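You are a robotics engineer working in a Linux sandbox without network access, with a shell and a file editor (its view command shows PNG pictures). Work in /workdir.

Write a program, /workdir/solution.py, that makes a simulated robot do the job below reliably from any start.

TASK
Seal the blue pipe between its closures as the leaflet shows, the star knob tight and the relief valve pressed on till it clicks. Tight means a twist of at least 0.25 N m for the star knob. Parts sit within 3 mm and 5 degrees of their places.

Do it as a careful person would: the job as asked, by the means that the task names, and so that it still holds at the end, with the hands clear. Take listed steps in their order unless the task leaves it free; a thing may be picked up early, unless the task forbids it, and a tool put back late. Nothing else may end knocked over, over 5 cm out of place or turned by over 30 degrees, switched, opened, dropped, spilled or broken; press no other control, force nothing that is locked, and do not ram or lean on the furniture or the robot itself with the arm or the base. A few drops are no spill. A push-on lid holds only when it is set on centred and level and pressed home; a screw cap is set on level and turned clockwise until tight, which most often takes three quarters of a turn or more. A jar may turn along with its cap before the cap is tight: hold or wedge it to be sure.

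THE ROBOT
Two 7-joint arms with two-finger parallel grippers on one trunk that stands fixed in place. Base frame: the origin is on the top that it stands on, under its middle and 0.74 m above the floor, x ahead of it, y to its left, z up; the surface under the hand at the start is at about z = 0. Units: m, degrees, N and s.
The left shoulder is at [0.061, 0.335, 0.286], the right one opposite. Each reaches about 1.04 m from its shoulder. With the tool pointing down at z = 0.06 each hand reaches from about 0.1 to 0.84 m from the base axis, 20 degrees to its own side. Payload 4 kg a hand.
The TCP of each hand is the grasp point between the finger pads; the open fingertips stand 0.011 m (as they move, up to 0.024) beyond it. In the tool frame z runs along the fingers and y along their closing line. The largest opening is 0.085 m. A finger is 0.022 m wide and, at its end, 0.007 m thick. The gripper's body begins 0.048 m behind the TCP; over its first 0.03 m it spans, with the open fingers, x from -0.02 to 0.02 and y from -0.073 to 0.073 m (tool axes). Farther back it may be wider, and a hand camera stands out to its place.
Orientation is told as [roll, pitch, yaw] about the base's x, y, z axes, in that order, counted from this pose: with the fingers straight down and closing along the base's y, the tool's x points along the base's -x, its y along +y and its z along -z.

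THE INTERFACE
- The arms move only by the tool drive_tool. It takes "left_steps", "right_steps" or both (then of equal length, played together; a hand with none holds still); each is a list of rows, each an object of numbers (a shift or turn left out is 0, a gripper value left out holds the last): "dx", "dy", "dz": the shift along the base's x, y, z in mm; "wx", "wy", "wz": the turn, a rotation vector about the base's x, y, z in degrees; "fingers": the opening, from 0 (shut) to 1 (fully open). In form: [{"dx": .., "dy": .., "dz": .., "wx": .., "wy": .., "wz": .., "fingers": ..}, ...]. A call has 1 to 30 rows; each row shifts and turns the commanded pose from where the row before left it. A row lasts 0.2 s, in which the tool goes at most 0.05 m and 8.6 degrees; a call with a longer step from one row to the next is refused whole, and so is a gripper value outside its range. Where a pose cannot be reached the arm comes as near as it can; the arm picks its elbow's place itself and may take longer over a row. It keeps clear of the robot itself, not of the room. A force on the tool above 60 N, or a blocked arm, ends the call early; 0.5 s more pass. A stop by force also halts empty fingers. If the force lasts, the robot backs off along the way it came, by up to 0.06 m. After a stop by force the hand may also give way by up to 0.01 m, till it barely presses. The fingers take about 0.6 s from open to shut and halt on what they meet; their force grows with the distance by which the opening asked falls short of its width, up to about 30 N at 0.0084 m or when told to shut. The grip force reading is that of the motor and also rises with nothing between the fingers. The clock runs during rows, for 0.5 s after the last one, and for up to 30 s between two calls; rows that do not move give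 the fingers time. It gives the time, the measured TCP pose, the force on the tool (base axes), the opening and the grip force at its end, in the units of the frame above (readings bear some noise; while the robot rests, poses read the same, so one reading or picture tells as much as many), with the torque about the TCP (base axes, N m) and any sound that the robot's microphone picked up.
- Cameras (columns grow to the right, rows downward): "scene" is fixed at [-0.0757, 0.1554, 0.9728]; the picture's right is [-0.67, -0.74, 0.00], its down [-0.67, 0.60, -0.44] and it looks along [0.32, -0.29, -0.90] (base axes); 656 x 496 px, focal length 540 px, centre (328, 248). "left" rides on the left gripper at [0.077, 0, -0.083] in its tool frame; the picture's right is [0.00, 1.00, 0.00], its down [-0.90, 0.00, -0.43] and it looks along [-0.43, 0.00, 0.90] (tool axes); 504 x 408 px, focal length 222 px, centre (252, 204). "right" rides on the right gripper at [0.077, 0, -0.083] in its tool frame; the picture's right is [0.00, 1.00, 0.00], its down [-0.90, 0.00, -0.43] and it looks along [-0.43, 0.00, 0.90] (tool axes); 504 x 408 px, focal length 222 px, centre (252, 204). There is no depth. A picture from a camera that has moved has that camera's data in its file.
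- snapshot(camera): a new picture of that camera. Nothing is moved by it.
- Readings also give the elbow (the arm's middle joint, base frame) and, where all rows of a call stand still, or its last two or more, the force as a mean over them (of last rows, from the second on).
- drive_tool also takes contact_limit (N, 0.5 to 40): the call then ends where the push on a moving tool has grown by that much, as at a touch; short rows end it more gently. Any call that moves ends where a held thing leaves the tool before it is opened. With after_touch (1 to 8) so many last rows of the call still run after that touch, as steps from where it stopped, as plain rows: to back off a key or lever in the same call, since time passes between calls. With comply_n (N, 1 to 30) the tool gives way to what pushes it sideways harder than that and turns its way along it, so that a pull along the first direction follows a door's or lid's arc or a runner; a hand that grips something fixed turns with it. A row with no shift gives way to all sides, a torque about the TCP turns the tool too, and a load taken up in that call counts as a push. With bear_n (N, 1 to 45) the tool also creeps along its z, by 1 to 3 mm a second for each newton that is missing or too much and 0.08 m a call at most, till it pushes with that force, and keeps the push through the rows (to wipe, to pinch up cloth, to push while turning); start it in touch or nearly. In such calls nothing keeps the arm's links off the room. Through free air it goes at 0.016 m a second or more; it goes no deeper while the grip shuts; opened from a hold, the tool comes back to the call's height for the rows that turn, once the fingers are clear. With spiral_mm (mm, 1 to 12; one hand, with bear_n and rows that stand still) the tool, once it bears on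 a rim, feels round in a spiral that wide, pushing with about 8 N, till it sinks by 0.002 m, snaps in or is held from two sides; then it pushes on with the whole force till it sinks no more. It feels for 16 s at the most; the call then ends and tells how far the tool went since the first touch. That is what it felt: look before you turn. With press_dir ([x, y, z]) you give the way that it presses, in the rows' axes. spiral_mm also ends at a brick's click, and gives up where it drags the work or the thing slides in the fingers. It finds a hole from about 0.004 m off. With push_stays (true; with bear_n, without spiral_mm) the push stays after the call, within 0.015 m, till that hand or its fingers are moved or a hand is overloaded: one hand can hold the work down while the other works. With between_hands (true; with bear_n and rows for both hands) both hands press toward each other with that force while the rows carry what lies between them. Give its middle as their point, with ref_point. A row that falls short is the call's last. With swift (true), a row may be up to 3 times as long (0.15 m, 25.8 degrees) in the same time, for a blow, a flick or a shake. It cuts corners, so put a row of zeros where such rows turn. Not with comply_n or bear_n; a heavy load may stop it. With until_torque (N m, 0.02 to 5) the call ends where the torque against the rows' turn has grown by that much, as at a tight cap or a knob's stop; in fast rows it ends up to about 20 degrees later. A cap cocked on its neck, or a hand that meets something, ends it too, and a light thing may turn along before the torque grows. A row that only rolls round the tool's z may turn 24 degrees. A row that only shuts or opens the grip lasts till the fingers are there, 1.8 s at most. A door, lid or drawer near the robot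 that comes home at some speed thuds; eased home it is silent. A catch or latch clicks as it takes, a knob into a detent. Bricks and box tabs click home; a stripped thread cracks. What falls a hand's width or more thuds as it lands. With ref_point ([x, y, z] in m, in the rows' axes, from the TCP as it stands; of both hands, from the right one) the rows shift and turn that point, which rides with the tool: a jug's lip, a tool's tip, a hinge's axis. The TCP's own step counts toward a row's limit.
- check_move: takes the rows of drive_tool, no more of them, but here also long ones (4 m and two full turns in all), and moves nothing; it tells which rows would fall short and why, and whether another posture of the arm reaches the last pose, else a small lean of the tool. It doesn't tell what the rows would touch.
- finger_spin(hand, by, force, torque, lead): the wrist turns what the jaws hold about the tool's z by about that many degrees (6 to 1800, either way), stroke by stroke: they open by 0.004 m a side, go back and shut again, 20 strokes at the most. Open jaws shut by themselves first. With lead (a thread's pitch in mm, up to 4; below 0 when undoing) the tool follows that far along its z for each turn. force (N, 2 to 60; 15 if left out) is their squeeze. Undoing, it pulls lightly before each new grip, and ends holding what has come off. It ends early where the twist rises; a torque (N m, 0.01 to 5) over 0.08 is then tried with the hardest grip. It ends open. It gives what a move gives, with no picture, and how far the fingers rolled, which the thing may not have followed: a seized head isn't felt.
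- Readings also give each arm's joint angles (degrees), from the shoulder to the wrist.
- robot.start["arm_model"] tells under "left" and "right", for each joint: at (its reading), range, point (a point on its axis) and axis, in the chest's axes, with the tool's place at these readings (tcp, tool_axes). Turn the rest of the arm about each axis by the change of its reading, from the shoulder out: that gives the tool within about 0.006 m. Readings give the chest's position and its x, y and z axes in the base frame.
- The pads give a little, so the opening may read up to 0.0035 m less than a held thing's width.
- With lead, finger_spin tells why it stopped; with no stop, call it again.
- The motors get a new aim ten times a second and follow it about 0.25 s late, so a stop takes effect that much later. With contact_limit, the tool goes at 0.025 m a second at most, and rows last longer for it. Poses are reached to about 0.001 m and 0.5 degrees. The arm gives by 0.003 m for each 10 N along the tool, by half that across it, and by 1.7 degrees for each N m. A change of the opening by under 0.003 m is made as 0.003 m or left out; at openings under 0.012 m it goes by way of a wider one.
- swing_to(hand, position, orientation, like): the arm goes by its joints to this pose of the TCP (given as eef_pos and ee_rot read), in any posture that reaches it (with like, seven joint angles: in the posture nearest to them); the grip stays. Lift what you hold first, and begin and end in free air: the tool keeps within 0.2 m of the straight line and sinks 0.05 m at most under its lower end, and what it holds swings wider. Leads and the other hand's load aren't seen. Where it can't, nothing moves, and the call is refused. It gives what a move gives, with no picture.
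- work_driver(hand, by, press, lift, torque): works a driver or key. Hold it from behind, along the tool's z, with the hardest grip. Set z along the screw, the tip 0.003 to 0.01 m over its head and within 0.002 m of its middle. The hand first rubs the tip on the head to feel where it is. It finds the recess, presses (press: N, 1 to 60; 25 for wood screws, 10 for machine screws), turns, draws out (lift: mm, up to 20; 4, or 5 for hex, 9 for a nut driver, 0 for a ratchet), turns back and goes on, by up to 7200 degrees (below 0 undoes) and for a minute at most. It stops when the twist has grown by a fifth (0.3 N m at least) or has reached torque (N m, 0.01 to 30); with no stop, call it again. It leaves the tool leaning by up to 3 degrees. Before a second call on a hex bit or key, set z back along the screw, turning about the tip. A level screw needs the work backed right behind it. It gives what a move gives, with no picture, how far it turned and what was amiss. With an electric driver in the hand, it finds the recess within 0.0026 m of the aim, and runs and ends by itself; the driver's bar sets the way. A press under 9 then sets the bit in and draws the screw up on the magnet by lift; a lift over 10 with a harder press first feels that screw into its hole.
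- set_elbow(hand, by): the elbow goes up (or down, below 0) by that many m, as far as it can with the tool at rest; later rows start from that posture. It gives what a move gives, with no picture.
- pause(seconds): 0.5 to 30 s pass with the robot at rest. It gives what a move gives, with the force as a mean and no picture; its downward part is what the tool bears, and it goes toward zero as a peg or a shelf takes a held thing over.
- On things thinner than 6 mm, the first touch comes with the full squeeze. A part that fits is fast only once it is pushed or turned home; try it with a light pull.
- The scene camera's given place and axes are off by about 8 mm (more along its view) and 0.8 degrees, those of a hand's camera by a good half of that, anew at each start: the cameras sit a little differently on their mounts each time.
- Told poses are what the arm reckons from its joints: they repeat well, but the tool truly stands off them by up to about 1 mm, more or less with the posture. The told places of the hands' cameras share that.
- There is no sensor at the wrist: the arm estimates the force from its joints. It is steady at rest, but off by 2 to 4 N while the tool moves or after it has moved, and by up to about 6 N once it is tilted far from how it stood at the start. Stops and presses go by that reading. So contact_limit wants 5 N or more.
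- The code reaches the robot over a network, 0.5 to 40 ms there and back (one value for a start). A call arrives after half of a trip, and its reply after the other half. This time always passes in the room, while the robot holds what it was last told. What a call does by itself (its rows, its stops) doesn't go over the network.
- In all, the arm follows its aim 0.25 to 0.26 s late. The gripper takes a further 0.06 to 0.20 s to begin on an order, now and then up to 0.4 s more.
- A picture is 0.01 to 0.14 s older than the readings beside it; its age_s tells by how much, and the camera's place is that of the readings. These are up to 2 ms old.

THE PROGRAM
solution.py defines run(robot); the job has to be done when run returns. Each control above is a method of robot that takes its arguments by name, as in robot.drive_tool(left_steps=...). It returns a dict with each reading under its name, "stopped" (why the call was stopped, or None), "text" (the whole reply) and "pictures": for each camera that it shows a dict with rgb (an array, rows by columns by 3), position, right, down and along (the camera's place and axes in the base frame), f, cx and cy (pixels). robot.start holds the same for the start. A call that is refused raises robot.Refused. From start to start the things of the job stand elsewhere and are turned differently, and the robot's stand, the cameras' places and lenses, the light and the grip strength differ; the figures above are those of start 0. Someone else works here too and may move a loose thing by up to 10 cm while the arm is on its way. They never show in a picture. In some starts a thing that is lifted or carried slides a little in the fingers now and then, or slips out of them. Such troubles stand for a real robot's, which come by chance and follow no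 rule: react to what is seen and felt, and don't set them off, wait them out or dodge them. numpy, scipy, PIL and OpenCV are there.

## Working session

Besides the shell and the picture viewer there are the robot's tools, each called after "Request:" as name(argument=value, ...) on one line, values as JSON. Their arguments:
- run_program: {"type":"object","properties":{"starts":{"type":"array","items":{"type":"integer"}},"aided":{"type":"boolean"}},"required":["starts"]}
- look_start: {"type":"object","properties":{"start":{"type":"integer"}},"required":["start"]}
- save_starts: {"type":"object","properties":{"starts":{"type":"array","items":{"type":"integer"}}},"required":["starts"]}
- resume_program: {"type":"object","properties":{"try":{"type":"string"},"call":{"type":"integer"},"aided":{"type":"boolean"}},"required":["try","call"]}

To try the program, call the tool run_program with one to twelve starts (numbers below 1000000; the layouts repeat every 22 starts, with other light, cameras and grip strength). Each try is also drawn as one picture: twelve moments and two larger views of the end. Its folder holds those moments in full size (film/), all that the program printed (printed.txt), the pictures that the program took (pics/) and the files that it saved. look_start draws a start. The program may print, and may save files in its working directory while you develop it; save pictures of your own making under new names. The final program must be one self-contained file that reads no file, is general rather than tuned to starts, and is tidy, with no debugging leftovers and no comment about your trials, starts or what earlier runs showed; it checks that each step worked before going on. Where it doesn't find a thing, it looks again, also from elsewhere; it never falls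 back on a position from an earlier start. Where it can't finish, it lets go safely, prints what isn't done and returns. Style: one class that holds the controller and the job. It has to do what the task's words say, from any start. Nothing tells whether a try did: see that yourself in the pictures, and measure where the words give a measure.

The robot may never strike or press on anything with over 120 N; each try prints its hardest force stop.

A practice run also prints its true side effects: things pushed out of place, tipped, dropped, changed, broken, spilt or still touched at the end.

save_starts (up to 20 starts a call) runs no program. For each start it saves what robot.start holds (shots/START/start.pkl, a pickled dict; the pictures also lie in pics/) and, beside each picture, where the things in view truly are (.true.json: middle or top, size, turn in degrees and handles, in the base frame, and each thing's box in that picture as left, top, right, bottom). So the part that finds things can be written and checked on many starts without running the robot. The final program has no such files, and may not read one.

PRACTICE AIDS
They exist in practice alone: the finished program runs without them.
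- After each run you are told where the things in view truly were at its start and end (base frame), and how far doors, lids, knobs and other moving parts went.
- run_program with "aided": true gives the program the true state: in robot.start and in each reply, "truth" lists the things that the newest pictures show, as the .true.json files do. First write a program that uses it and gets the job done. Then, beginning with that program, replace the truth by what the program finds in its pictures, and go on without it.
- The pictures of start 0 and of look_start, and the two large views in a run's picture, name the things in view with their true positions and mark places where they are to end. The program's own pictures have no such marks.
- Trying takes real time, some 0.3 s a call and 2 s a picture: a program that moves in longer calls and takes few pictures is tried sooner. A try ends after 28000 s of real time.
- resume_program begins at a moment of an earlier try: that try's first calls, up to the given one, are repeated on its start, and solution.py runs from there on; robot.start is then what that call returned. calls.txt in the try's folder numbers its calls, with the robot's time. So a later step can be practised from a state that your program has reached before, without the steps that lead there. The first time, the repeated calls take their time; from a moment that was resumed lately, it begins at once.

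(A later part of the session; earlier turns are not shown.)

```bash
cd /workdir; wc -l src/*.py; cat src/a_head.py
```

```text
   633 src/a_head.py
   132 src/b_robot.py
   186 src/c_see.py
   286 src/d_move.py
   630 src/e_job.py
  1867 total
"""Assembles the pipe pressure test rig in the order of its leaflet.

Parts are found by colour and measured by fitting their outlines to single pictures. The arms travel above
everything on the bench and come down only along straight lines that were checked for clearance.
Lengths are in metres, except in the tables of shapes, which are in millimetres.
"""
from contextlib import suppress
from itertools import product

import cv2
import numpy as np
from scipy.ndimage import minimum_filter1d
from scipy.spatial.transform import Rotation


class Bag:
    """A record of named values."""

    def __init__(self, **values):
        vars(self).update(values)


class Setback(Exception):
    """A step did not work out and has to be begun again."""


class NoWay(Setback):
    """An arm cannot travel to a posture. Nothing has been touched."""


# Geometry

UP = np.array([0.0, 0.0, 1.0])
FLAT = np.array([1.0, 1.0, 0.0])


def unit(vectors):
    return vectors / np.maximum(np.linalg.norm(vectors, axis=-1, keepdims=True), 1e-12)


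def turned(yaw, pitch=0.0, roll=0.0):
    return Rotation.from_euler("xyz", np.stack(np.broadcast_arrays(roll, pitch, yaw), -1), degrees=True).as_matrix()


def heading(vector):
    return np.degrees(np.arctan2(vector[1], vector[0]))


def angle_between(one, other):
    return np.degrees(np.arccos(np.clip(one @ other, -1, 1)))


def levelled(axis, rotation):
    """The rotation nearest to this one that points the axis straight up."""
    normal = np.cross(rotation @ axis, UP)
    return Rotation.from_rotvec(unit(normal) * angle_between(rotation @ axis, UP), degrees=True).as_matrix() @ rotation


def from_segment(points, start, end):
    span = np.subtract(end, start) + 1e-9
    share = np.clip(((points - start) * span).sum(-1) / (span * span).sum(-1), 0, 1)
    return np.linalg.norm(points - start - share[..., None] * span, axis=-1)


def lathe(*profile, x=0.0, y=0.0, sides=36):
    """Corners of a convex turned shape, from (radius, height) pairs."""
    angles = np.pi / 2 + np.arange(sides) * 2 * np.pi / sides
    return np.vstack([np.c_[x + r * np.cos(angles), y + r * np.sin(angles), np.full(sides, z)]
                      for r, z in profile]) / 1000


def block(xs, ys, zs):
    return np.stack(np.meshgrid(xs, ys, zs), -1).reshape(-1, 3) / 1000


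def body(colour, *pieces, kind="solid"):
    """Convex pieces whose joint outline shows in pictures; other kinds are a "bore" and single "edges"."""
    return Bag(colour=colour, pieces=pieces, kind=kind)


def drum(centre, axis, radius, length):
    """The signed distance from a cylinder, as a function of points."""
    def distance(points):
        along = (points - centre) @ axis
        across = np.sqrt(np.maximum(((points - centre) ** 2).sum(-1) - along ** 2, 0)) - radius
        along = np.abs(along) - length / 2
        return np.hypot(np.maximum(along, 0), np.maximum(across, 0)) + np.minimum(np.maximum(along, across), 0)
    return distance


def wedge(pose, faces):
    """The signed distance from a convex solid with faces (nx, ny, nz, offset), as a function of points."""
    faces = np.array(faces, float)
    return lambda points: ((points - pose.centre) @ (pose.turn @ faces[:, :3].T) - faces[:, 3]).max(-1)


# The robot

HANDS = ("left", "right")
OTHER = {"left": "right", "right": "left"}
WITHOUT_PADS, WITH_PADS = slice(38), slice(52)  # Which of an arm's balls have to keep clear of an obstacle.
FINGERS_DOWN = np.diag([-1.0, 1.0, -1.0])
FULL_OPENING = 0.085
PAD_HALF_WIDTH = 0.011
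LEVERS = np.array([0.5, 0.55, 0.4, 0.45, 0.25, 0.3, 0.08])  # About how far each joint moves the hand per radian.
# The trunk as capsules (start, end, radius), and the edges of an open finger in the tool frame.
TRUNK = [((0, 0, 0), (0, 0, 0.02), 0.06), ((-0.09, 0, 0.09), (0.055, 0, 0.09), 0.036),
         ((0, 0, 0.1), (-0.165, 0, 0.71), 0.03), ((-0.13, -0.07, 0.82), (-0.13, 0.07, 0.82), 0.09)]
OPEN_FINGER = np.reshape([
    (-10.73, 42.6, -23.99, -10.67, 42.6, 4.99), (-5.44, 42.6, 10.9, 5.75, 42.6, 10.88),
    (10.42, 42.56, 8.31, 9.91, 48.82, 9.19), (7.06, 55.92, -4.81, 7.03, 56, -21.31),
    (10.72, 25.1, -53.58, 10.35, 33.68, -43.54), (10.38, 8.45, -48.41, 10.27, 14.87, -48.35),
    (10.39, 1.34, -50.16, 10.37, 6.84, -48.67), (10.56, 15.25, -49.05, 10.47, 15.28, -50.49),
    (8.15, 16.93, -50.02, 7.84, 20.6, -51.7), (7.4, 60.95, -31.31, 7.39, 66.32, -33.28),
    (8.52, 20.55, -52.23, 8.25, 22.91, -54.25)], (-1, 2, 3)) / 1000
OPEN_JAWS = body("dark", *OPEN_FINGER, *OPEN_FINGER[:, ::-1] * (1, -1, 1), kind="edges")


def pointing(yaw, tilt, roll=0.0):
    """The tool's rotation, counted from the fingers pointing straight down."""
    return turned(yaw, tilt, roll) @ FINGERS_DOWN


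def fingertip(width):
    """How far the fingers reach beyond the TCP at this opening."""
    return 0.011 + 0.92 * (np.sqrt(0.0572 ** 2 - (width / 2 - 0.0047) ** 2) - 0.0429)


def toe(rotation, half_width):
    """The lowest point of the shut fingers, in the tool frame."""
    return np.array([half_width * np.clip(-rotation[2, 0] / 0.1, -1, 1), 0, fingertip(0)])


def hand_balls(width):
    """Balls (x, y, z, radius) that fill the hand in the tool frame: those of the pads, and all others."""
    tip, half = fingertip(width), width / 2
    pad = [(x, half + 0.0035, tip - back, 0.0045) for x in (-0.007, 0.007) for back in (0.004, 0.016, 0.03)]
    pad += [(0, half + 0.007, tip - 0.024, 0.008)]
    side = [(0, half + 0.012, tip - 0.046, 0.016), (0, half + 0.016, tip - 0.064, 0.018), (0, 0.046, -0.075, 0.02),
            (0, 0.014, -0.068, 0.02), (0.05, 0.024, -0.172, 0.026), (-0.043, 0.008, -0.091, 0.016),
            (-0.043, 0.008, -0.107, 0.016)]
    middle = [(0.082, 0, -0.096, 0.02), (0.055, 0, -0.112, 0.012), (0.022, 0, -0.105, 0.017),
              (-0.022, 0, -0.105, 0.017), (0, 0, -0.122, 0.042), (0, 0, -0.16, 0.043), (0, 0, -0.2, 0.043),
              (0, 0, -0.24, 0.043), (0, 0, -0.275, 0.048), (0, 0, -0.31, 0.054)]
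    mirror = (1, -1, 1, 1)
    return np.vstack([pad, np.multiply(pad, mirror)]), np.vstack([side, np.multiply(side, mirror), middle])


def hand_pieces(width):
    """Convex pieces of the hand, in the tool frame, that stand in its own camera's picture."""
    tip, half = 1000 * fingertip(width), 500 * width
    pad = block((-11, 11), (half, half + 13), (tip - 38, tip))
    link = np.vstack([block((-14, 14), (half, half + 26), tip - 40), block((-19, 19), (12, 66), -66)])
    return [pad, link, pad * (1, -1, 1), link * (1, -1, 1), block((-20, 20), (-45, 45), (-70, -50))]


# The things of the job

def part(name, colour, radius, length, *pieces, bore=(), pitches=(0, 90), usual=1, spins=(0,), count=1, alike=False,
         underside=None):
    """A round part about its z axis. It rests at one of the pitches, mostly the first; alike ends may be swapped.

    Its underside may be marked by a coloured ring, which shows once that side faces the camera well enough.
    """
    bodies = [body(colour, *pieces)] + [body(colour, *bore, kind="bore")] * bool(bore)
    return Bag(name=name, colour=colour, radius=radius / 1000, length=length / 1000, bodies=bodies,
               corners=np.vstack(pieces), pitches=pitches, usual=usual, spins=spins, count=count, alike=alike,
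               slender=length > 2 * radius, underside=underside)


SEAL = part("seal", "black", 20, 16, lathe((20, -8), (20, 0)), lathe((15.7, 0), (15.7, 6), (14, 8)),
            bore=(lathe((11.7, -8)), lathe((12, 8))), pitches=(0, 180, 90), usual=2, count=2)
CORE = part("filler core", "cream", 10.5, 114, lathe((10.5, -57), (10.5, 56), (9.5, 57)), alike=True)
PIPE = part("pipe", "blue", 20, 120, lathe((20, -60), (20, 60)), alike=True)
CLOSURE = part("top closure", "red", 26, 20, lathe((26, -10), (26, 9), (25, 10)), pitches=(0, 90, 180),
               underside=Bag(colour="dark", circles=[lathe((radius, -9)) for radius in (19.5, 20.5, 21.5)],
                             beside=lathe((16, -6)), facing=0.3))
KNOB = part("star knob", "black", 19, 23, lathe((16.3, -1), (16.3, 9.4), (14.4, 11.5)), lathe((9, -11.5), (9, 0)),
            *(lathe((7.5, -1), (7.5, 9.4), (5.6, 11.5), x=-11.9, sides=16) @ turned(72 * lobe) for lobe in range(5)),
            pitches=(0, 53, 90, 180), spins=(0, 24, 48),
            underside=Bag(colour="brass", circles=[lathe((7, -11.5)), lathe((6, -8))], beside=lathe((14, 0)),
                          facing=-0.2))
VALVE = part("relief valve", "brass", 11, 40, lathe((9.9, -20), (11.2, -18.7), (11.2, -7.3), (9.9, -6)),
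             lathe((8.7, -10), (8.7, 14)), lathe((9.5, 10), (10.8, 11.3), (10.8, 18.7), (9.5, 20)),
             pitches=(0, 90, 180), usual=2)
PEG = part("peg", "blue", 30, 8, lathe((30, -4), (30, 4)), pitches=(0,))
PIN = Bag(radius=0.005, length=0.058)  # A cylinder about the peg's middle that takes in its pin.
PARTS = (SEAL, PEG, CORE, PIPE, CLOSURE, KNOB, VALVE)
LEANS = (35, 60, 120, 145)  # About such are the pitches of a short part that fell and leans on something.

ROD = Bag(x=-0.022, radius=0.004, top=0.187)
NIPPLE = Bag(x=0.058, radius=0.01, top=0.04)
PLATE_TOP = 0.02
PLATE_FACES = [(1, 0, 0, 0.08), (-1, 0, 0, 0.08), (0, 1, 0, 0.045), (0, -1, 0, 0.045), (0, 0, 1, PLATE_TOP)]
PLATE_HOLES = [(x, y) for x in (-70, 70) for y in (-35, 35)]
PLATE_BODIES = [body("black", *(lathe((4, 20), x=x, y=y, sides=16) for x, y in PLATE_HOLES)),
                body(None, block((-79.5, 79.5), (-44.5, 44.5), 19))]
NIPPLE_BODY = body("brass", lathe((10, 20), (10, 26), x=58, sides=6), lathe((5, 26), (5, 38), (3.5, 40), x=58))
PLATE_MARKS = [("brass", lathe((0, 28), x=58, sides=1)[0], lathe((22, 28), x=58, sides=8))] + [
    ("black", lathe((0, 20), x=x, y=y, sides=1)[0], lathe((7.5, 20), x=x, y=y, sides=8)) for x, y in PLATE_HOLES]

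LEAFLET_LEAN = turned(0, 0, 60)
LEAFLET_FACES = [(1, 0, 0, 0.21), (-1, 0, 0, 0.21), (0, 1, 0, 0.193), (*LEAFLET_LEAN[:, 2], 0), (0, 0, 1, 0.265)]
LEAFLET_SHEET = block(np.linspace(-210, 210, 8), np.linspace(0, 305, 6), 0) @ LEAFLET_LEAN.T
LEAFLET_MARKS = [(colour, LEAFLET_LEAN @ (x, y, 0) / 1000, lathe((ring, 0), x=x, y=y, sides=8) @ LEAFLET_LEAN.T)
                 for colour, x, y, ring in [
                     ("red", -51, 138, 26), ("red", 50, 105, 26), ("red", -11, 172, 16), ("red", -109, 70, 18),
                     ("blue", -109, 42, 22), ("blue", 148, 232, 22), ("blue", 120, 140, 28), ("blue", -154, 104, 24),
                     ("brass", 147, 42, 18), ("brass", 155, 140, 18), ("black", -154, 140, 22),
                     ("black", 50, 141, 20), ("black", -51, 226, 24), ("black", -113, 172, 16),
                     ("black", 92, 172, 16), ("black", -11, 262, 16), ("black", -155, 199, 24),
                     ("black", 85, 42, 28)]]
WALL_VIEWS = 10  # So many pictures settle where the wall is.
# The strip along the wall where bottles and boxes stand, and rows of spots across it.
STRIP_FACES = [(0, -1, 0, 0.15), (0, 0, 1, 0.18)]
STRIP_STOPS = np.linspace(-1.1, 1.1, 221)
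STRIP_ROWS = np.array([block(1000 * stop, np.arange(-135, 0, 10), 0) for stop in STRIP_STOPS])


# The steps and how their parts are held

CLUTTER = 0.205  # Nothing loose is higher than this.
CRUISE = 0.235  # Hands and their loads travel at least this high.
STANDOFF = 0.08  # The hands wait this far apart before and after one takes a part from the other.
TIGHTENING_TORQUE = 0.45
AROUND = np.vstack([np.zeros(3), turned([0, 180, 60, 240, 120, 300])[:, :, 0]])
SLANTS = (0, -15, 15, -30, 30, -38, 38, -45, 45, -55, 55, -65, 65)  # Below 0, the hand's camera is on the low side.
LYING_SLANTS = (90, -90, 75, -75, 105, -105)
NUDGING_TILTS = (0, -20, 20, -35, 35, -50, 50, -65, 65)
# What may have become of a part between the pads: it stayed, it slid down, or it swivelled.
SLIPS = [Bag(drop=0, swivel=0, spread=(0.0002, 0.0007, 0.0002, 0.01, 0.004), reaches=(4, 3), doubt=0)] + [
    Bag(drop=drop, swivel=0, spread=(0.0005, 0.0007, 0.002, 0.01, 0.02), reaches=(8, 4, 3), doubt=0.07)
    for drop in (0.002, 0.007, 0.013)] + [
    Bag(drop=0, swivel=swivel, spread=(0.004, 0.0007, 0.002, 0.01, 0.2), reaches=(16, 8, 4, 3), doubt=0.15)
    for swivel in (0, -30, 30)]


def task(name, kind, post, foot, width, low, deep=0, proud=0, play=0, sunk=0, catches=False, flipped=False, force=10,
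         slants=SLANTS):
    """A step of the leaflet.

    The part's foot ends at this height, and stands proud of it until it is turned or pressed home. It has this play
    on its post, and is sunk this far into a socket, on whose rim it may catch.
    It is held where it has this width, the fingers this low above its foot and this deep past its axis.
    """
    return Bag(name=name, kind=kind, post=post, foot=foot / 1000, rest=(foot + proud) / 1000, width=width / 1000,
               low=low / 1000, deep=deep / 1000, play=play / 1000, rim=(foot + sunk) / 1000 if sunk else 0,
               catches=catches, turn=turned(0, 180 * flipped), force=force, slants=slants,
               squeeze=(width - 7) / 1000 if kind is SEAL else 0)


STEPS = [task("lower seal", SEAL, ROD, foot=20, width=31.4, low=8.5, play=7, sunk=4.5, catches=True,
              slants=(-38, -45, -55, -65)),
         task("filler core", CORE, ROD, foot=20, width=21, low=98, deep=8),
         task("pipe", PIPE, ROD, foot=28, width=40, low=100, deep=8, play=5),
         task("upper seal", SEAL, ROD, foot=140, width=40, low=9.5, play=7, sunk=8, flipped=True),
         task("top closure", CLOSURE, ROD, foot=152, width=52, low=5),
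         task("star knob", KNOB, ROD, foot=172, width=36, low=10, proud=7, force=6, slants=(0,)),
         task("relief valve", VALVE, NIPPLE, foot=28, width=21.4, low=26, proud=5.5)]


def inverted(step):
    """The step as it would be for its part upside down."""
    if step.kind is SEAL:
        return next(other for other in STEPS if other.kind is SEAL and other is not step)
    return Bag(**{**vars(step), "turn": turned(0, 180), "low": 0.003 if step.kind is KNOB else step.low})


def lies(turn):
    """Whether a part that is turned so rests on its side or leans."""
    return abs(turn[2, 2]) < 0.97


def hold_for(step, hand, slant, lying=False):
    """The part's pose in the tool frame at which the tool has this slant once the part is upright.

    A slender part that is lying is taken so that the fingers clear the bench.
    """
    kind, tip, upright = step.kind, fingertip(step.width), pointing(0, slant)
    if lying and kind.slender:
        sine, cosine = np.abs(upright[2, [2, 0]])
        anchor = np.array([0, 0, tip - min((kind.radius - 0.002 - PAD_HALF_WIDTH * sine) / cosine, 0.008)])
        height = kind.length - 0.014
    else:
        anchor = np.array([0 if step.deep else -0.008 * np.clip(slant / 20, -1, 1), 0, tip - step.deep])
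        lowest = min(upright[2] @ (x, 0, tip) for x in (-PAD_HALF_WIDTH, PAD_HALF_WIDTH))
        height = step.low + upright[2] @ anchor - lowest
    return Bag(hand=hand, centre=anchor + (kind.length / 2 - height) * upright[2], turn=upright.T @ step.turn)
< truncated lines 295-368 >
...INTER_LINEAR):
    flat = pixels.reshape(len(pixels), -1, 2).astype(np.float32)
    values = cv2.remap(image, flat, None, mode, borderMode=cv2.BORDER_REPLICATE)
    return values.reshape(pixels.shape[:-1] + image.shape[2:])


def cover(view, pieces, farthest=np.inf):
    """Notes that these convex pieces hide whatever lies beyond them."""
    for corners in pieces:
        distance = min(np.linalg.norm(corners - view.origin, axis=1).max(), farthest)
        corners = corners[(corners - view.origin) @ view.axes[2] > 0.008]
        if len(corners) > 2:
            polygon = cv2.convexHull(np.rint(project(view, corners)).astype(np.int32))
            (left, top), (right, bottom) = polygon.min((0, 1)).clip(0), (polygon.max((0, 1)) + 1).clip(0)
            window = view.cover[top:bottom, left:right]
            if window.size:
                shade = cv2.fillConvexPoly(window.copy(), polygon - np.int32([left, top]), float(distance))
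                np.minimum(window, shade, out=window)


def visible(view, points):
    pixels = project(view, points)
    inside = np.all((pixels > 2) & (pixels < np.array(view.cover.shape[::-1]) - 3), -1)
    return inside & (np.linalg.norm(points - view.origin, axis=-1) <= sample(view.cover, pixels, cv2.INTER_NEAREST))


def blobs(view, colour, free):
    """Convex outlines of the patches of one colour."""
    for level in BLOB_LEVELS[colour]:
        mask = ((view.like[colour] > level) & free).astype(np.uint8)
        for line in cv2.findContours(mask, cv2.RETR_LIST, cv2.CHAIN_APPROX_SIMPLE)[0]:
            if cv2.contourArea(line, True) < -8:
                yield cv2.convexHull(np.vstack([line + shift for shift in 0.45 * BALL[:, :2]]).astype(np.float32))


def centroid(polygon):
    moments = cv2.moments(polygon)
    return np.array([moments["m10"], moments["m01"]]) / max(moments["m00"], 1e-9)


def outline(view, shape, centre, turn):
    """Points on the outline of a body in space, and the outward direction at each in the picture."""
    rings = []
    for piece in shape.pieces:
        corners = centre + piece @ turn.T
        if shape.kind != "edges":
            order = cv2.convexHull(project(view, corners).astype(np.float32), returnPoints=False)[:, 0]
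            corners = corners[np.append(order, order[0])]
        pixels = project(view, corners)
        sides = np.diff(pixels, axis=0)
        normals = unit(sides[:, ::-1] * (1, -1))
        ends = np.append(0, np.cumsum(np.linalg.norm(sides, axis=1)))
        count = 12 if shape.kind == "edges" else int(np.clip(ends[-1] / 2.5, 8, 120))
        stops = (np.arange(count) + 0.5) / count * ends[-1]
        rings.append(Bag(points=np.stack([np.interp(stops, ends, values) for values in corners.T], 1),
                         outward=normals[np.searchsorted(ends, stops).clip(1, len(normals)) - 1],
                         normals=normals, offsets=(pixels[:-1] * normals).sum(1)))
    points, outward = np.vstack([ring.points for ring in rings]), np.vstack([ring.outward for ring in rings])
    owner = np.repeat(np.arange(len(rings)), [len(ring.points) for ring in rings])
    keep, pixels = np.ones(len(points), bool), project(view, points)
    for number, ring in enumerate(rings if shape.kind != "edges" else ()):
        inside = (pixels @ ring.normals.T - ring.offsets).max(1) < 0
        keep &= (owner == number) | (inside == (shape.kind == "bore"))
    return points[keep], outward[keep] * (-1 if shape.kind == "bore" else 1)


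def edges(view, colour, pixels, normals, reach):
    """How far along each normal the colour ends, and how clearly it does."""
    steps = np.arange(-reach - 2, reach + 2.1, 0.5)
    rays = pixels[:, None] + normals[:, None] * steps[:, None]
    sideways = 0.7 * normals[:, None, ::-1] * (1, -1)
    rgb = (sample(view.rgb, rays + sideways) + sample(view.rgb, rays - sideways)) / 2
    slope = np.linalg.norm(rgb[:, 2:] - rgb[:, :-2], axis=2)
    if colour is None:
        drop = np.clip(slope[:, 3:-3] / rgb[:, 4:-4].mean(2) / 0.12, 0, 1)
    else:
        like = likeness(rgb, colour)
        if colour == "blue":  # Its sheen leaves little colour at the pipe's dark rim.
            like = np.clip(likeness(rgb, "dark"), like, np.minimum(5 * like, 1))
        if colour == "black":  # The star knob has a hub of brass.
            like = np.maximum(like, likeness(rgb, "brass"))
        drop = np.clip(like[:, :-8] - like[:, 8:], 0, 1)
    rows = np.arange(len(pixels))[:, None]
    best = (slope[:, 3:-3] * drop * np.exp(-(steps[4:-4] / reach) ** 2 / 2)).argmax(1)[:, None]
    near = best + np.arange(7)
    peak = np.maximum(slope[rows, near] - 0.6 * slope[rows, near].max(1, keepdims=True), 0) + 1e-9
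    return (peak * steps[near + 1]).sum(1) / peak.sum(1), np.clip(2 * drop[rows, best][:, 0] - 0.4, 0, 1)


def fit(view, bodies, centre, turn, spread, frame=np.eye(3), reaches=(5, 3, 2), floor=-np.inf):
    """Moves the bodies until their outline, as far as it is above the floor, lies on the picture's edges.

    The spread tells how far they may be expected to shift along (m) and turn about (rad) the frame's axes.
    A seventh unknown takes up the blur that makes dark things look thinner.
    """
    prior = np.eye(7) / 0.4
    prior[:6, :6] = np.kron(np.eye(2), frame.T) / np.maximum(spread, 1e-6)[:, None]
    prior, moved = prior.T @ prior, np.zeros(7)
    for reach in reaches:
        rows, total = [], 0
        for shape in bodies:
            points, normals = outline(view, shape, centre, turn)
            total += len(points)
            shown = visible(view, points) & (points[:, 2] > floor) if len(points) else np.zeros(0, bool)
            if shown.any():
                points, normals = points[shown], normals[shown]
                pixels, depth = project(view, points), (points - view.origin) @ view.axes[2:].T
                rate = np.c_[normals * view.focal, -((pixels - view.middle) * normals).sum(1)] @ view.axes / depth
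                gaps, trust = edges(view, shape.colour, pixels, normals, reach)
                rows.append(np.c_[rate, np.cross(points - centre, rate), np.ones(len(rate)), gaps - moved[6], trust])
        if not rows:
            return Bag(centre=centre, turn=turn, quality=0.0, shown=0.0)
        rows, step = np.vstack(rows), np.zeros(7)
        rates, gaps, trust = rows[:, :7], rows[:, 7], rows[:, 8]
        for scale in reach * np.array([1, 0.5, 0.3, 0.3]):
            weighted = rates.T * trust / (1 + ((gaps - rates @ step) / scale) ** 2)
            step = np.linalg.solve(weighted @ rates + prior, weighted @ gaps - prior @ moved)
        moved += step
        centre, turn = centre + step[:3], Rotation.from_rotvec(step[3:6]).as_matrix() @ turn
    agreement = trust * np.exp(-((gaps - rates @ step) / 0.9) ** 2)
    return Bag(centre=centre, turn=turn, quality=agreement.sum() / (len(gaps) + 2), shown=len(gaps) / total)


def spotted(view, marks, centres, yaws):
    """For each pose on the bench, how many of the marks stand out from the ring around them."""
    turns, score = turned(yaws), np.zeros(len(yaws))
    for colour, middle, ring in marks:
        points = centres[:, None] + np.vstack([middle, ring]) @ turns.transpose(0, 2, 1)
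        like = sample(view.like[colour], project(view, points))
        contrast = like[:, 0] - np.sort(like[:, 1:], 1)[:, -3]
        score += np.where(visible(view, points[:, 0]), np.clip(2 * contrast, 0, 1.2) - 0.2, 0)
    return score


def match(view, marks, random):
    """The best pose on the bench for a pattern of marks, taking each coloured patch for one of them."""
    best, yaws = Bag(score=0.0), np.arange(0.0, 360.0, 2.0)
    for colour in {mark[0] for mark in marks} & {"red", "brass"}:
        for blob in blobs(view, colour, view.cover > 0):
            for middle in (mark[1] for mark in marks if mark[0] == colour):
                spot = at_height(view, centroid(blob), middle[2])
                if np.linalg.norm(spot) < 1.2:
                    centres = spot - turned(yaws) @ middle
                    scores = spotted(view, marks, centres, yaws)
                    if scores.max() > best.score:
                        best = Bag(score=scores.max(), centre=centres[scores.argmax()], yaw=yaws[scores.argmax()])
    if best.score > 0:
        size = np.mean([np.linalg.norm(ring - middle, axis=1).mean() for _, middle, ring in marks])
        centres = best.centre + 0.25 * size * random.normal(size=(600, 3)) * FLAT
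        yaws = best.yaw + 100 * size * random.normal(size=600)
        scores = spotted(view, marks, centres, yaws)
        top = np.argsort(-scores)[:12]
        best = Bag(score=scores.max(), centre=centres[top].mean(0), turn=turned(yaws[top].mean()))
    return best


def on_plate(plate, point):
    """Whether the point lies over the base plate."""
    return bool(plate) and wedge(plate, PLATE_FACES[:4])(point) < 0


def sunk_in(plate, thing):
    """Whether a part as it was sighted would clearly reach into the base plate."""
    corners = thing.centre + thing.kind.corners @ thing.turn.T
    return bool(plate) and wedge(plate, PLATE_FACES)(corners).min() < -0.004 - thing.error - plate.error


def resting(view, kind, blob, turn, floor=None):
    """The part put down so that it covers the patch, and how well it does. One that fell may be on the base plate."""
    if floor is None:
        raised = kind in view.fallen and resting(view, kind, blob, turn, PLATE_TOP)
        return raised if raised and on_plate(view.known_plate, raised.centre) else resting(view, kind, blob, turn, 0)
    corners = kind.corners @ turn.T
    pixel = aim = centroid(blob)
    for _ in range(2):
        centre = at_height(view, pixel, floor - corners[:, 2].min())
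        polygon = cv2.convexHull(project(view, centre + corners).astype(np.float32))
        pixel = pixel + aim - centroid(polygon)
    shared = cv2.intersectConvexConvex(blob, polygon)[0]
    overlap = shared / (cv2.contourArea(blob) + cv2.contourArea(polygon) - shared)
    return Bag(kind=kind, centre=centre, turn=turn, overlap=overlap)


def rests(view, kind, blob):
    """The ways in which a part may rest to make this patch."""
    if kind is CORE:
        guess = resting(view, kind, blob, np.eye(3), PEG.length)
        around = project(view, guess.centre * FLAT + lathe((21, 8), sides=12))
        if np.median(sample(view.like[PEG.colour], around)) > 0.2:
            return [guess]
    guesses, pitches = [], kind.pitches + LEANS * (kind in view.fallen and not kind.slender)
    for pitch in pitches if resting(view, kind, blob, np.eye(3)).overlap > 0.15 else ():
        yaws = range(0, 360, 30) if pitch % 90 else [0]
        if pitch == 90:
            yaw = max(range(0, 180, 15), key=lambda a: resting(view, kind, blob, turned(a, 90)).overlap)
            yaws = [yaw] if kind.alike else [yaw, yaw + 180]
        guesses += [resting(view, kind, blob, turned(yaw, pitch) @ turned(spin))
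                    for yaw, spin in product(yaws, kind.spins)]
    return guesses


def uncertainty(view, point):
    """How far off a point on the bench may be that is placed by this picture."""
    sight = point - view.origin
    return view.doubt * (sight @ sight) / max(-sight[2] - 0.03, 0.005)


def ring_shows(view, thing):
    """How clearly (from -1 to 1) the ring on the part's underside shows, or 0 if it is not expected to."""
    ring = thing.kind.underside
    if not ring or unit(thing.centre - view.origin) @ thing.turn[:, 2] < ring.facing:
        return 0
    points = thing.centre + np.array([ring.beside, *ring.circles]) @ thing.turn.T
    like = likeness(sample(view.rgb, project(view, points)), ring.colour)
    return np.clip(np.median(like[1:].max(0) - like[0]) / 0.15 - 1.3, -1, 1)


def beyond_edge(view, point):
    """Whether the picture shows more of the dark floor than of the bench top around this point."""
    around = point * FLAT + lathe((40, 0))
    return np.mean(visible(view, around) & (likeness(sample(view.rgb, project(view, around)), "dark") > 1.4)) > 0.5


def measure(view, thing):
    """Fits a resting part to the picture.

    An unusual rest is believed less readily unless the part has fallen, and so is leaning on something.
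    A ring that has once shown clearly keeps counting, as it is faint from afar.
    """
    kind, pitch = thing.kind, round(angle_between(thing.turn[:, 2], UP))
    leans = pitch not in kind.pitches
    roll, spin = 0.5 * (kind is KNOB and pitch == 90), 0.3 * (kind is KNOB or lies(thing.turn))
    found = fit(view, kind.bodies, thing.centre, thing.turn, [0.01, 0.01, 0, roll, 0.15 * leans, spin],
                turned(heading(thing.turn[:, 2])))
    if leans:
        before, after = (kind.corners @ np.c_[thing.turn[2], found.turn[2]]).min(0)
        found.centre = at_height(view, project(view, found.centre), thing.centre[2] + before - after)
    found.kind, found.error = kind, uncertainty(view, found.centre) / max(found.shown, 0.1) ** 2
    unusual = leans or pitch not in kind.pitches[:kind.usual] and kind not in view.fallen
    ringed = any(old.ring > 0.5 and same_spot(old, found) and same_rest(old, found) for old in view.known_parts)
    found.ring = 1 if ringed else ring_shows(view, found)
    found.credit = found.quality * (found.shown ** 0.5 + 0.4 * found.ring) - 0.12 * unusual
    found.credit -= 0.5 * beyond_edge(view, found.centre) + 0.3 * sunk_in(view.known_plate, found)
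    return found


def same_rest(one, other):
    """Whether two sightings show the same kind of part with its axis the same way."""
    agreement = one.turn[:, 2] @ other.turn[:, 2]
    alike = one.kind is other.kind and lies(one.turn) == lies(other.turn)
    return alike and (abs(agreement) if one.kind.alike else agreement) > 0.8


def same_spot(one, other):
    """Whether two sightings are too near each other to be of different things."""
    reach = min(one.error + other.error + one.kind.radius, 0.06) if one.kind.colour == other.kind.colour else 0.015
    return np.linalg.norm(one.centre - other.centre) < reach


def recognise(view, blob, kinds):
    """The part that explains a patch best. The lead that it has over its rivals is handed on between pictures."""
    guesses, known = [guess for kind in kinds for guess in rests(view, kind, blob)], view.known_parts
    least = max([0.62] + [guess.overlap - 0.15 for guess in guesses])
    found = [measure(view, guess) for guess in guesses if guess.overlap >= least]
    found += [measure(view, old) for old in known if old.kind in kinds and any(same_spot(old, new) for new in found)]
    for thing in found:
        thing.lead = thing.credit + max((old.lead for old in known if same_spot(old, thing) and same_rest(old, thing)),
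                                        default=0)
    best = max(found, key=lambda thing: thing.lead, default=None)
    if best:
        best.lead = min([0.15] + [best.lead - rival.lead for rival in found if not same_rest(rival, best)])
    return best
```

```bash
cd /workdir; for s in 2 8 20; do echo == $s; ls runs/044_start$s/; tail -12 runs/044_start$s/debug.txt | cut -c1-250; tail -5 runs/044_start$s/calls.txt | cut -c1-250; done
```

```text
== 2
calls.txt
debug.txt
film
film.png
pics
printed.txt
solution.py
   LOOK 64 left 1.7s plate q0.83 s0.42 u3.1 [208.8  13. ] yaw-110.2 e[-0.2  0.  -0.5]
         *knob[294. -92.] p180 q1.26 l0.15 u1.2 e[-0.7 -0.1 -0.5] | peg[ 53. 139.] p0 q0.93 l0.15 u1.9 | *valve[ 146. -269.] p0 q0.85 l0.15 u2.0 e[-1.2  0.2 -0. ]
    361.1 l drive 1x{'fingers': 0.64}  -> [293.4 -92.1 166.1] [-0.1, -0.2, -6.4] F [0.4, 1.5, 0.2] w 54.1 0.0 
    362.4 l drive 3x{'dx': 0.3, 'dy': 0.01, 'dz': -26.8, 'wx': 0.04, 'wy': 0.06, 'wz': 0.01}  -> [294.3 -92.   85. ] [0.2, -0.1, -6.3] F [-0.2, 1.3, -0.7] w 54.1 0.0 
   LOOK 65 left 1.9s plate q0.70 s0.32 u3.4 [208.5  12.6] yaw-110.1 e[-0.5 -0.4 -0.5]
         *knob[294. -92.] p179 q1.27 l0.15 u0.9 e[-1.2  0.1 -0.5] | peg[ 53. 139.] p0 q0.93 l0.15 u1.9 | valve[ 146. -269.] p0 q0.85 l0.15 u2.0
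    372.3 l drive 2x{'dx': -0.26, 'dy': 0.04, 'dz': -29.64, 'wx': -0.09, 'wy': 0.06, 'wz': -0.03} {'contact_limit': 12} -> [293.9 -91.7  26.3] [-0.2, 0.2, -6.3] F [0.2, 1.2, -0.7] w 54.1 0.0 
   LOOK 66 left 1.0s noplate [(0.62, 0.1)]
         *knob[293. -92.] p180 q0.92 l0.15 u0.9 e[-1.5  0.4 -0.5] | peg[ 53. 139.] p0 q0.93 l0.15 u1.9 | valve[ 146. -269.] p0 q0.85 l0.15 u2.0
      joints [ 39.5  50.1 -34.4  98.   38.1  44.   93.7]
    385.4 l drive 1x{'fingers': 0.0}  -> [294.  -92.   26.6] [-0.3, 0.2, -6.3] F [0.1, 1.1, -1.0] w 36.8 27.8 
    389.7 l drive 13x{'dz': 18.81}  -> [293.8 -91.6 271.2] [-0.3, 0.2, -6.2] F [0.2, 1.4, -0.9] w 36.8 27.7 
210 372.3 s drive_tool
211 373.3 s snapshot
212 385.4 s drive_tool
213 389.7 s drive_tool
214 392.1 s snapshot
== 8
calls.txt
debug.txt
film
film.png
pics
printed.txt
solution.py
      foot 20.0 (rest 20.0)
    179.6 r drive 1x{'fingers': 0.39}  -> [ 285.9 -121.5  142.2] [0.2, -0.1, -179.8] F [-0.1, 0.6, 0.5] w 32.7 0.1 
   LOOK 35 right 0.3s plate q0.75 s0.72 u1.7 [ 265.5 -131.6] yaw-153.9 e[ 0.5  0.4 -0.5]
         *peg[139.  79.] p0 q0.94 l0.15 u1.9 | *closure[ 182. -377.] p0 q0.91 l0.15 u3.1 e[ 0.3  0.4 -0. ] | *valve[ 180. -262.] p0 q0.89 l0.15 u2.1 e[ 1.   0.2 -0. ] | *knob[ 264. -258.] p0 q0.88 l0.15 u1.6 e[ 1.   0.4 -0.5] | *pipe[ 90. 216.] p0 q0
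      SEAT filler core foot 20.5 (rest 20.0, home 20.0) q0.61 s1.00 [-0.5 -0.1] tilt 1  e[-0.2 -0.   0.5]
    181.6 r drive 6x{'dz': 19.4}  -> [ 286.  -121.8  258.7] [0.0, 0.1, -179.9] F [-0.5, 0.9, -1.4] w 32.7 0.1 
STEP pipe 181.6
  PLAN pipe [ 89.9 216.1  60. ] right cost 1.56 pick 0.17 drop 0.30 tilt 30 slant 30 [  79.3   30.5   -0.1  114.   -57.6   14.8 -100.8]
    184.7 l swing_to dev1 -> [ 58.8  88.9 909.3] [-65.4, -44.5, -17.6] F [3.8, -0.4, 1.6] w 85.1 0.1 
    185.8 r drive 1x{'fingers': 1.0}  -> [ 286.2 -121.7  258.2] [0.1, 0.0, -179.9] F [-0.4, 0.7, -1.0] w 85.1 0.1 
    189.0 r swing_to dev3 -> [231.   59.4 298.1] [-11.6, -9.8, 143.3] F [-1.0, -0.2, -1.0] w 85.1 0.1 
    192.2 r swing_to dev3 -> [ 91.1 209.5 359.8] [-0.2, -29.7, 105.2] F [-0.2, 0.7, -0.6] w 85.1 0.1 
97 184.7 s swing_to
98 185.8 s drive_tool
99 189.0 s swing_to
100 192.2 s swing_to
101 192.2 s snapshot
== 20
calls.txt
debug.txt
film
film.png
pics
printed.txt
solution.py
    428.0 r drive 1x{'fingers': 0.82}  -> [  78.7 -444.9  167. ] [-0.1, -44.9, 89.8] F [-0.4, -0.8, -0.2] w 69.9 0.1 
    429.4 r drive 3x{'dx': 0.46, 'dy': -0.14, 'dz': -26.61, 'wx': 0.03, 'wy': 0.02, 'wz': 0.09}  -> [  80.1 -445.7   87.6] [0.5, -45.1, 89.9] F [-1.1, 0.1, -0.4] w 69.9 0.0 
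   LOOK 61 right 0.3s noplate [(0.54, 0.37)]
         *closure[  80. -436.] p180 q1.00 l0.15 u1.6 e[-0.2  0.5 -0. ] | peg[284.  54.] p0 q0.94 l0.15 u1.9 | *knob[ 149. -326.] p0 q0.91 l0.15 u2.6 e[ 0.9  1.6 -0.5] | valve[ 247. -473.] p89 q0.83 l0.15 u1.8 | knob[ 395. -351.] p0 q0.60 l0.15 u218.3
    433.2 r drive 3x{'dx': -0.11, 'dy': 0.15, 'dz': -20.14, 'wx': -0.03, 'wy': -0.12, 'wz': -0.08} {'contact_limit': 12} -> [  79.6 -444.9   27.6] [-0.2, -45.0, 90.0] F [0.5, 0.2, -0.8] w 69.9 0.1 
   LOOK 62 right 0.3s noplate [(0.26, 0.12)]
         *closure[  80. -436.] p180 q1.00 l0.15 u1.6 e[-0.2  0.5 -0. ] | peg[284.  54.] p0 q0.94 l0.15 u1.9 | knob[ 149. -326.] p0 q0.91 l0.15 u2.6 | valve[ 247. -473.] p89 q0.83 l0.15 u1.8 | knob[ 395. -351.] p0 q0.60 l0.15 u218.3
      joints [-64.5  53.2  31.  128.7 -26.2  54.3  30.2]
    436.0 r drive 1x{'fingers': 0.0}  -> [  79.7 -445.2   26.6] [-0.2, -44.9, 90.0] F [0.5, -0.7, -1.0] w 51.7 33.9 
    439.3 r drive 13x{'dz': 19.28}  -> [  80.1 -444.5  278.5] [0.0, -44.9, 90.0] F [1.2, 0.1, -2.3] w 51.7 33.5 
   LOOK 63 right 0.5s plate q0.65 s0.54 u6.2 [ 149.8 -198.9] yaw21.4 e[ 0.8 -0.9 -0.5] | HELD q[0.62, 0.55, 0.46, 0.16, 0.59, 0.51, 0.32] s0.75 d[ 0.2 -0.   0.2] r[-0.1  0.   0.1] e[0.1 0.1 0.6] now e[0.1 0.2 0.9]
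    441.7 l drive 1x{'fingers': 0.82}  -> [456.3 100.  372. ] [0.1, 0.0, -78.7] F [0.6, 1.4, -1.5] w 69.9 0.0 
194 433.5 s snapshot
195 436.0 s drive_tool
196 439.3 s drive_tool
197 439.6 s snapshot
198 441.7 s drive_tool
```

```bash
cd /workdir; sed -n 290,370p src/a_head.py; cat src/b_robot.py
```

```text
def stances(thing, top, slant):
    """The tool's rotations for taking a thing whose top points this way with such a slant.

    An upright star knob is taken with one lobe on one pad and two on the other.
    """
    if not lies(thing.turn):
        return pointing(heading(thing.turn[:, 0]) + np.arange(90, 450, 36 if thing.kind is KNOB else 15), slant)
    tilts = slant + np.array([1, -1]) * angle_between(top, UP)
    return pointing(heading(top) + np.array([0, 180]), tilts)[np.abs(tilts) < 58]


def righted(hold, goal, rotation):
    """The tool's rotation nearest to this one at which the held part stands or lies as at the goal."""
    axis = hold.turn[:, 2]
    return levelled(unit(axis * axis[2] - UP) if lies(goal.turn) else axis * goal.turn[2, 2], rotation)


def bulk(thing, margin=0.0):
    """The signed distance from a part, as a function of points."""
    return drum(thing.centre, thing.turn[:, 2], thing.kind.radius + margin, thing.kind.length)


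def on_spot(kind, spot, turn):
    """The pose of a part that rests so on the bench."""
    return Bag(kind=kind, centre=spot - (kind.corners @ turn[2]).min() * UP, turn=turn)


# Pictures

# The logarithms of red over green and of green over blue, and the levels of likeness at which patches are cut out.
TINTS = {"red": (1.0, 0.26), "blue": (-0.3, -0.32), "cream": (0.09, 0.23), "brass": (0.23, 0.7)}
BLOB_LEVELS = {"blue": (0.25, 0.55), "cream": (0.5,), "red": (0.4,), "brass": (0.55,), "black": (0.85, 1.3, 1.8)}
BALL = unit(block((-1, 0, 1), (-1, 0, 1), (-1, 0, 1))) * 1.05


def balanced(rgb):
    """The picture scaled so that the bench top is about (1, 1, 1)."""
    rgb = rgb.astype(np.float32) + 4
    some = rgb[::4, ::4].reshape(-1, 3)
    some = some[some.mean(1) >= np.median(some.mean(1))]
    tints, cast = np.log(some / some.mean(1, keepdims=True)), np.zeros(3)
    for spread in (0.2, 0.1, 0.05, 0.05):
        weights = np.exp(-((tints - cast) ** 2).sum(1) / spread ** 2) + 1e-12
        cast = weights @ tints / weights.sum()
    white = np.exp(cast) * np.average(some.mean(1), weights=weights)
    return cv2.GaussianBlur(rgb / white.astype(np.float32), (0, 0), 0.6)


def likeness(rgb, colour):
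    """How much each pixel is of this colour: about 0 for the bench top, about 1 for the part."""
    logs = np.log(rgb)
    tint = logs[..., :2] - logs[..., 1:]
    if colour in ("dark", "black"):
        return -logs.mean(-1) / 0.6 - 2 * np.linalg.norm(tint, axis=-1) * (colour == "black")
    typical = np.array(TINTS[colour], np.float32)
    typical /= typical @ typical
    share, aside = tint @ typical, np.abs(tint[..., 0] * typical[1] - tint[..., 1] * typical[0])
    return np.clip(np.minimum(share - aside, 3 - share), 0, 1)


def project(view, points):
    local = (points - view.origin) @ view.axes.T
    return (local[..., :2] / np.maximum(local[..., 2:], 1e-3) * view.focal + view.middle).clip(-9000, 9000)


def at_height(view, pixel, height):
    """The point at this height that the pixel shows."""
    ray = np.append((pixel - view.middle) / view.focal, 1) @ view.axes
    return view.origin + ray * (height - view.origin[2]) / min(ray[2], -0.02)


def sample(image, pixels, mode=cv2.INTER_LINEAR):
    flat = pixels.reshape(len(pixels), -1, 2).astype(np.float32)
    values = cv2.remap(image, flat, None, mode, borderMode=cv2.BORDER_REPLICATE)
    return values.reshape(pixels.shape[:-1] + image.shape[2:])


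def cover(view, pieces, farthest=np.inf):
    """Notes that these convex pieces hide whatever lies beyond them."""
    for corners in pieces:


class PipeTestJob:
    """Controls both arms and does the job."""

    def __init__(self, robot):
        self.robot, self.state = robot, robot.start
        self.random = np.random.default_rng(0)
        self.arms = {hand: self.read_arm(hand) for hand in HANDS}
        self.mounts = {hand: Bag(pictures=[]) for hand in HANDS}
        self.feet = np.array([UP, *(arm.shoulder for arm in self.arms.values())]) * FLAT
        self.landmarks = self.feet  # Points that are known to be on the bench.
        self.plate = self.leaflet = self.wall = self.held = self.hold = None
        self.loose, self.seated, self.fallen, self.viewpoints, self.nudged_from = [], [], [], [], []
        self.dead_ends = {hand: [] for hand in HANDS}
        self.failures, self.clicked = 0, False
        centres, radii = (np.concatenate(both) for both in zip(*map(self.body_of, HANDS)))
        ways = turned(np.arange(0, 360, 30))[:, :, 0]
        extents = (centres @ ways.T + radii[:, None]).max(0).clip(0.3) + 0.04
        self.first_room = wedge(Bag(centre=0, turn=np.eye(3)), np.c_[ways, extents])
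        self.search_around = (self.position("left") + self.position("right")) / 4

    # Readings and kinematics

    def position(self, hand):
        return np.array(self.state[hand + "_eef_pos"])

    def rotation(self, hand):
        roll, pitch, yaw = self.state[hand + "_ee_rot"]
        return pointing(yaw, pitch, roll)

    def joints(self, hand):
        return np.radians(self.state[hand + "_joint angles"])

    def width(self, hand):
        return self.state[hand + "_grip_width"]

    def grip_force(self, hand):
        return self.state[hand + "_grip_force"]

    def upward_force(self, hand):
        return self.state[hand + "_contact_force"][2]

    def read_arm(self, hand):
        """The arm's model in the base frame."""
        model, chest = self.state["arm_model"][hand], np.array(self.state["chest position"])
        arm = Bag(at=np.radians(model["at"]), points=model["point"] + chest, axes=unit(np.array(model["axis"])),
                  tcp=model["tcp"] + chest, tool=Rotation.from_matrix(np.transpose(model["tool_axes"])).as_matrix())
        arm.low, arm.high = np.radians(model["range"]).T
        arm.cross = np.cross(np.eye(3), arm.axes[:, None])
        tcp, tool, points, axes = (x[0] for x in self.forward(arm, np.zeros((1, 7))))
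        arm.shoulder = np.append(points[0, :2], points[1, 2])
        arm.lengths = np.diff([*points[1::2, 2], tcp[2]])
        arm.signs, arm.upright = np.sign(axes.sum(1)), tool
        return arm

    @staticmethod
    def forward(arm, joints):
        """TCP, tool axes, joint points and joint axes for each row of joint angles."""
        turn, shift = np.tile(np.eye(3), (len(joints), 1, 1)), np.zeros((len(joints), 3))
        points, axes = [], []
        for i, angle in enumerate((joints - arm.at).T[:, :, None, None]):
            points.append(turn @ arm.points[i] + shift)
            axes.append(turn @ arm.axes[i])
            cross = arm.cross[i]
            turn = turn @ (np.eye(3) + np.sin(angle) * cross + (1 - np.cos(angle)) * (cross @ cross))
            shift = points[-1] - turn @ arm.points[i]
        return turn @ arm.tcp + shift, turn @ arm.tool, np.stack(points, 1), np.stack(axes, 1)

    def converge(self, arm, joints, position, rotation, rounds):
        """The nearest joint angles that reach the poses, and the room left to the limits (below 0: not reached)."""
        for step in range(rounds + 1):
            tcp, tool, points, axes = self.forward(arm, joints)
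            error = np.hstack([position - tcp, np.cross(tool, rotation, axis=-2).sum(-1) / 2])
            if step < rounds:
                rates = np.concatenate([np.cross(axes, tcp[:, None] - points), axes], 2)
                normal = rates.transpose(0, 2, 1) @ rates + 2e-5 * np.eye(6)
                joints = joints + np.clip((rates @ np.linalg.solve(normal, error[..., None]))[..., 0], -0.3, 0.3)
        room = np.minimum(joints - arm.low, arm.high - joints).min(1)
        return joints, np.where(np.linalg.norm(error, axis=1) < 1e-3, room, -1.0)

    def postures(self, arm, position, rotation, swivels=(0, -25, 25)):
        """Elbow-up solutions for the poses, and the index of the pose that each belongs to."""
        def euler(matrix, flip):
            sign = np.where(flip, -1.0, 1.0)
            return [np.arctan2(sign * matrix[:, 1, 2], sign * matrix[:, 0, 2]),
                    sign * np.arccos(np.clip(matrix[:, 2, 2], -1, 1)),
                    np.arctan2(sign * matrix[:, 2, 1], -sign * matrix[:, 2, 0])]

        upper, fore, hand = arm.lengths
        index, swivel, flip = (x.ravel() for x in np.meshgrid(np.arange(len(position)), np.radians(swivels), [0, 1]))
        reach = position[index] - hand * rotation[index, :, 2] - arm.shoulder
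        span, along = np.linalg.norm(reach, axis=1, keepdims=True), unit(reach)
        cosine = np.clip((upper ** 2 + span ** 2 - fore ** 2) / (2 * upper * span), -1, 1)
        above = unit(UP - along * along[:, 2:])
        outward = np.cos(swivel)[:, None] * above + np.sin(swivel)[:, None] * np.cross(along, above)
        first = cosine * along + np.sqrt(1 - cosine ** 2) * outward
        second, hinge = unit(reach - upper * first), np.cross(outward, along)
        shoulder, elbow = (np.stack([np.cross(hinge, link), hinge, link], 2) for link in (first, second))
        wrist = elbow.transpose(0, 2, 1) @ rotation[index] @ arm.upright.T
        bend = np.arccos(np.clip((first * second).sum(1), -1, 1))
        joints = arm.signs * np.stack([*euler(shoulder, shoulder[:, 2, 0] > 0), bend, *euler(wrist, flip)], 1)
        near = (bend > 0.3) & (np.abs(joints[:, 4]) < 2.4) & np.all((joints > arm.low) & (joints < arm.high), 1)
        index = index[near]
        joints, room = self.converge(arm, joints[near], position[index], rotation[index], 3)
        return joints[room > 0.06], index[room > 0.06]

    def track(self, arm, joints, shift):
        """The joint angles along a straight shift of the tool, and the least room to the limits on the way."""
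        position, rotation = self.forward(arm, joints)[:2]
        count = int(np.linalg.norm(shift, axis=-1).max(initial=0) / 0.025) + 1
        path, room = [joints], np.ones(len(joints))
        for step in range(1, count + 1):
            joints, left = self.converge(arm, joints, position + shift * step / count, rotation, 2)
            smooth = (np.abs(joints - path[-1]).max(1) < 0.35) & (joints[:, 3] > 0.3)
            room = np.minimum(room, np.where(smooth, left, -1))
            path.append(joints)
        return np.stack(path, 1), room

    def balls(self, hand, joints, width):
        """Balls that fill the upper arm (7), the forearm (7), the hand (24), its pads (14) and what it holds."""
        tcp, tool, points, _ = self.forward(self.arms[hand], joints)
        local = np.vstack(hand_balls(width)[::-1])
        if self.held and self.held.hand == hand:
            kind = self.held.kind
            along = np.linspace(-1, 1, 5)[:, None] * max(kind.length / 2 - kind.radius / 2, 0)
            local = np.vstack([local, np.c_[self.held.centre + along * self.held.turn[:, 2], [kind.radius] * 5]])
        share = np.linspace(0, 1, 8)[:-1, None]
        shoulder, elbow, wrist = (points[:, i, None] for i in (1, 3, 5))
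        centres = np.concatenate([elbow + share * (shoulder - elbow), wrist + (1 - share) * (elbow - wrist),
                                  tcp[:, None] + local[:, :3] @ tool.transpose(0, 2, 1)], 1)
        return centres, np.concatenate([np.full(7, 0.055), [0.06], np.full(6, 0.046), local[:, 3]])
```

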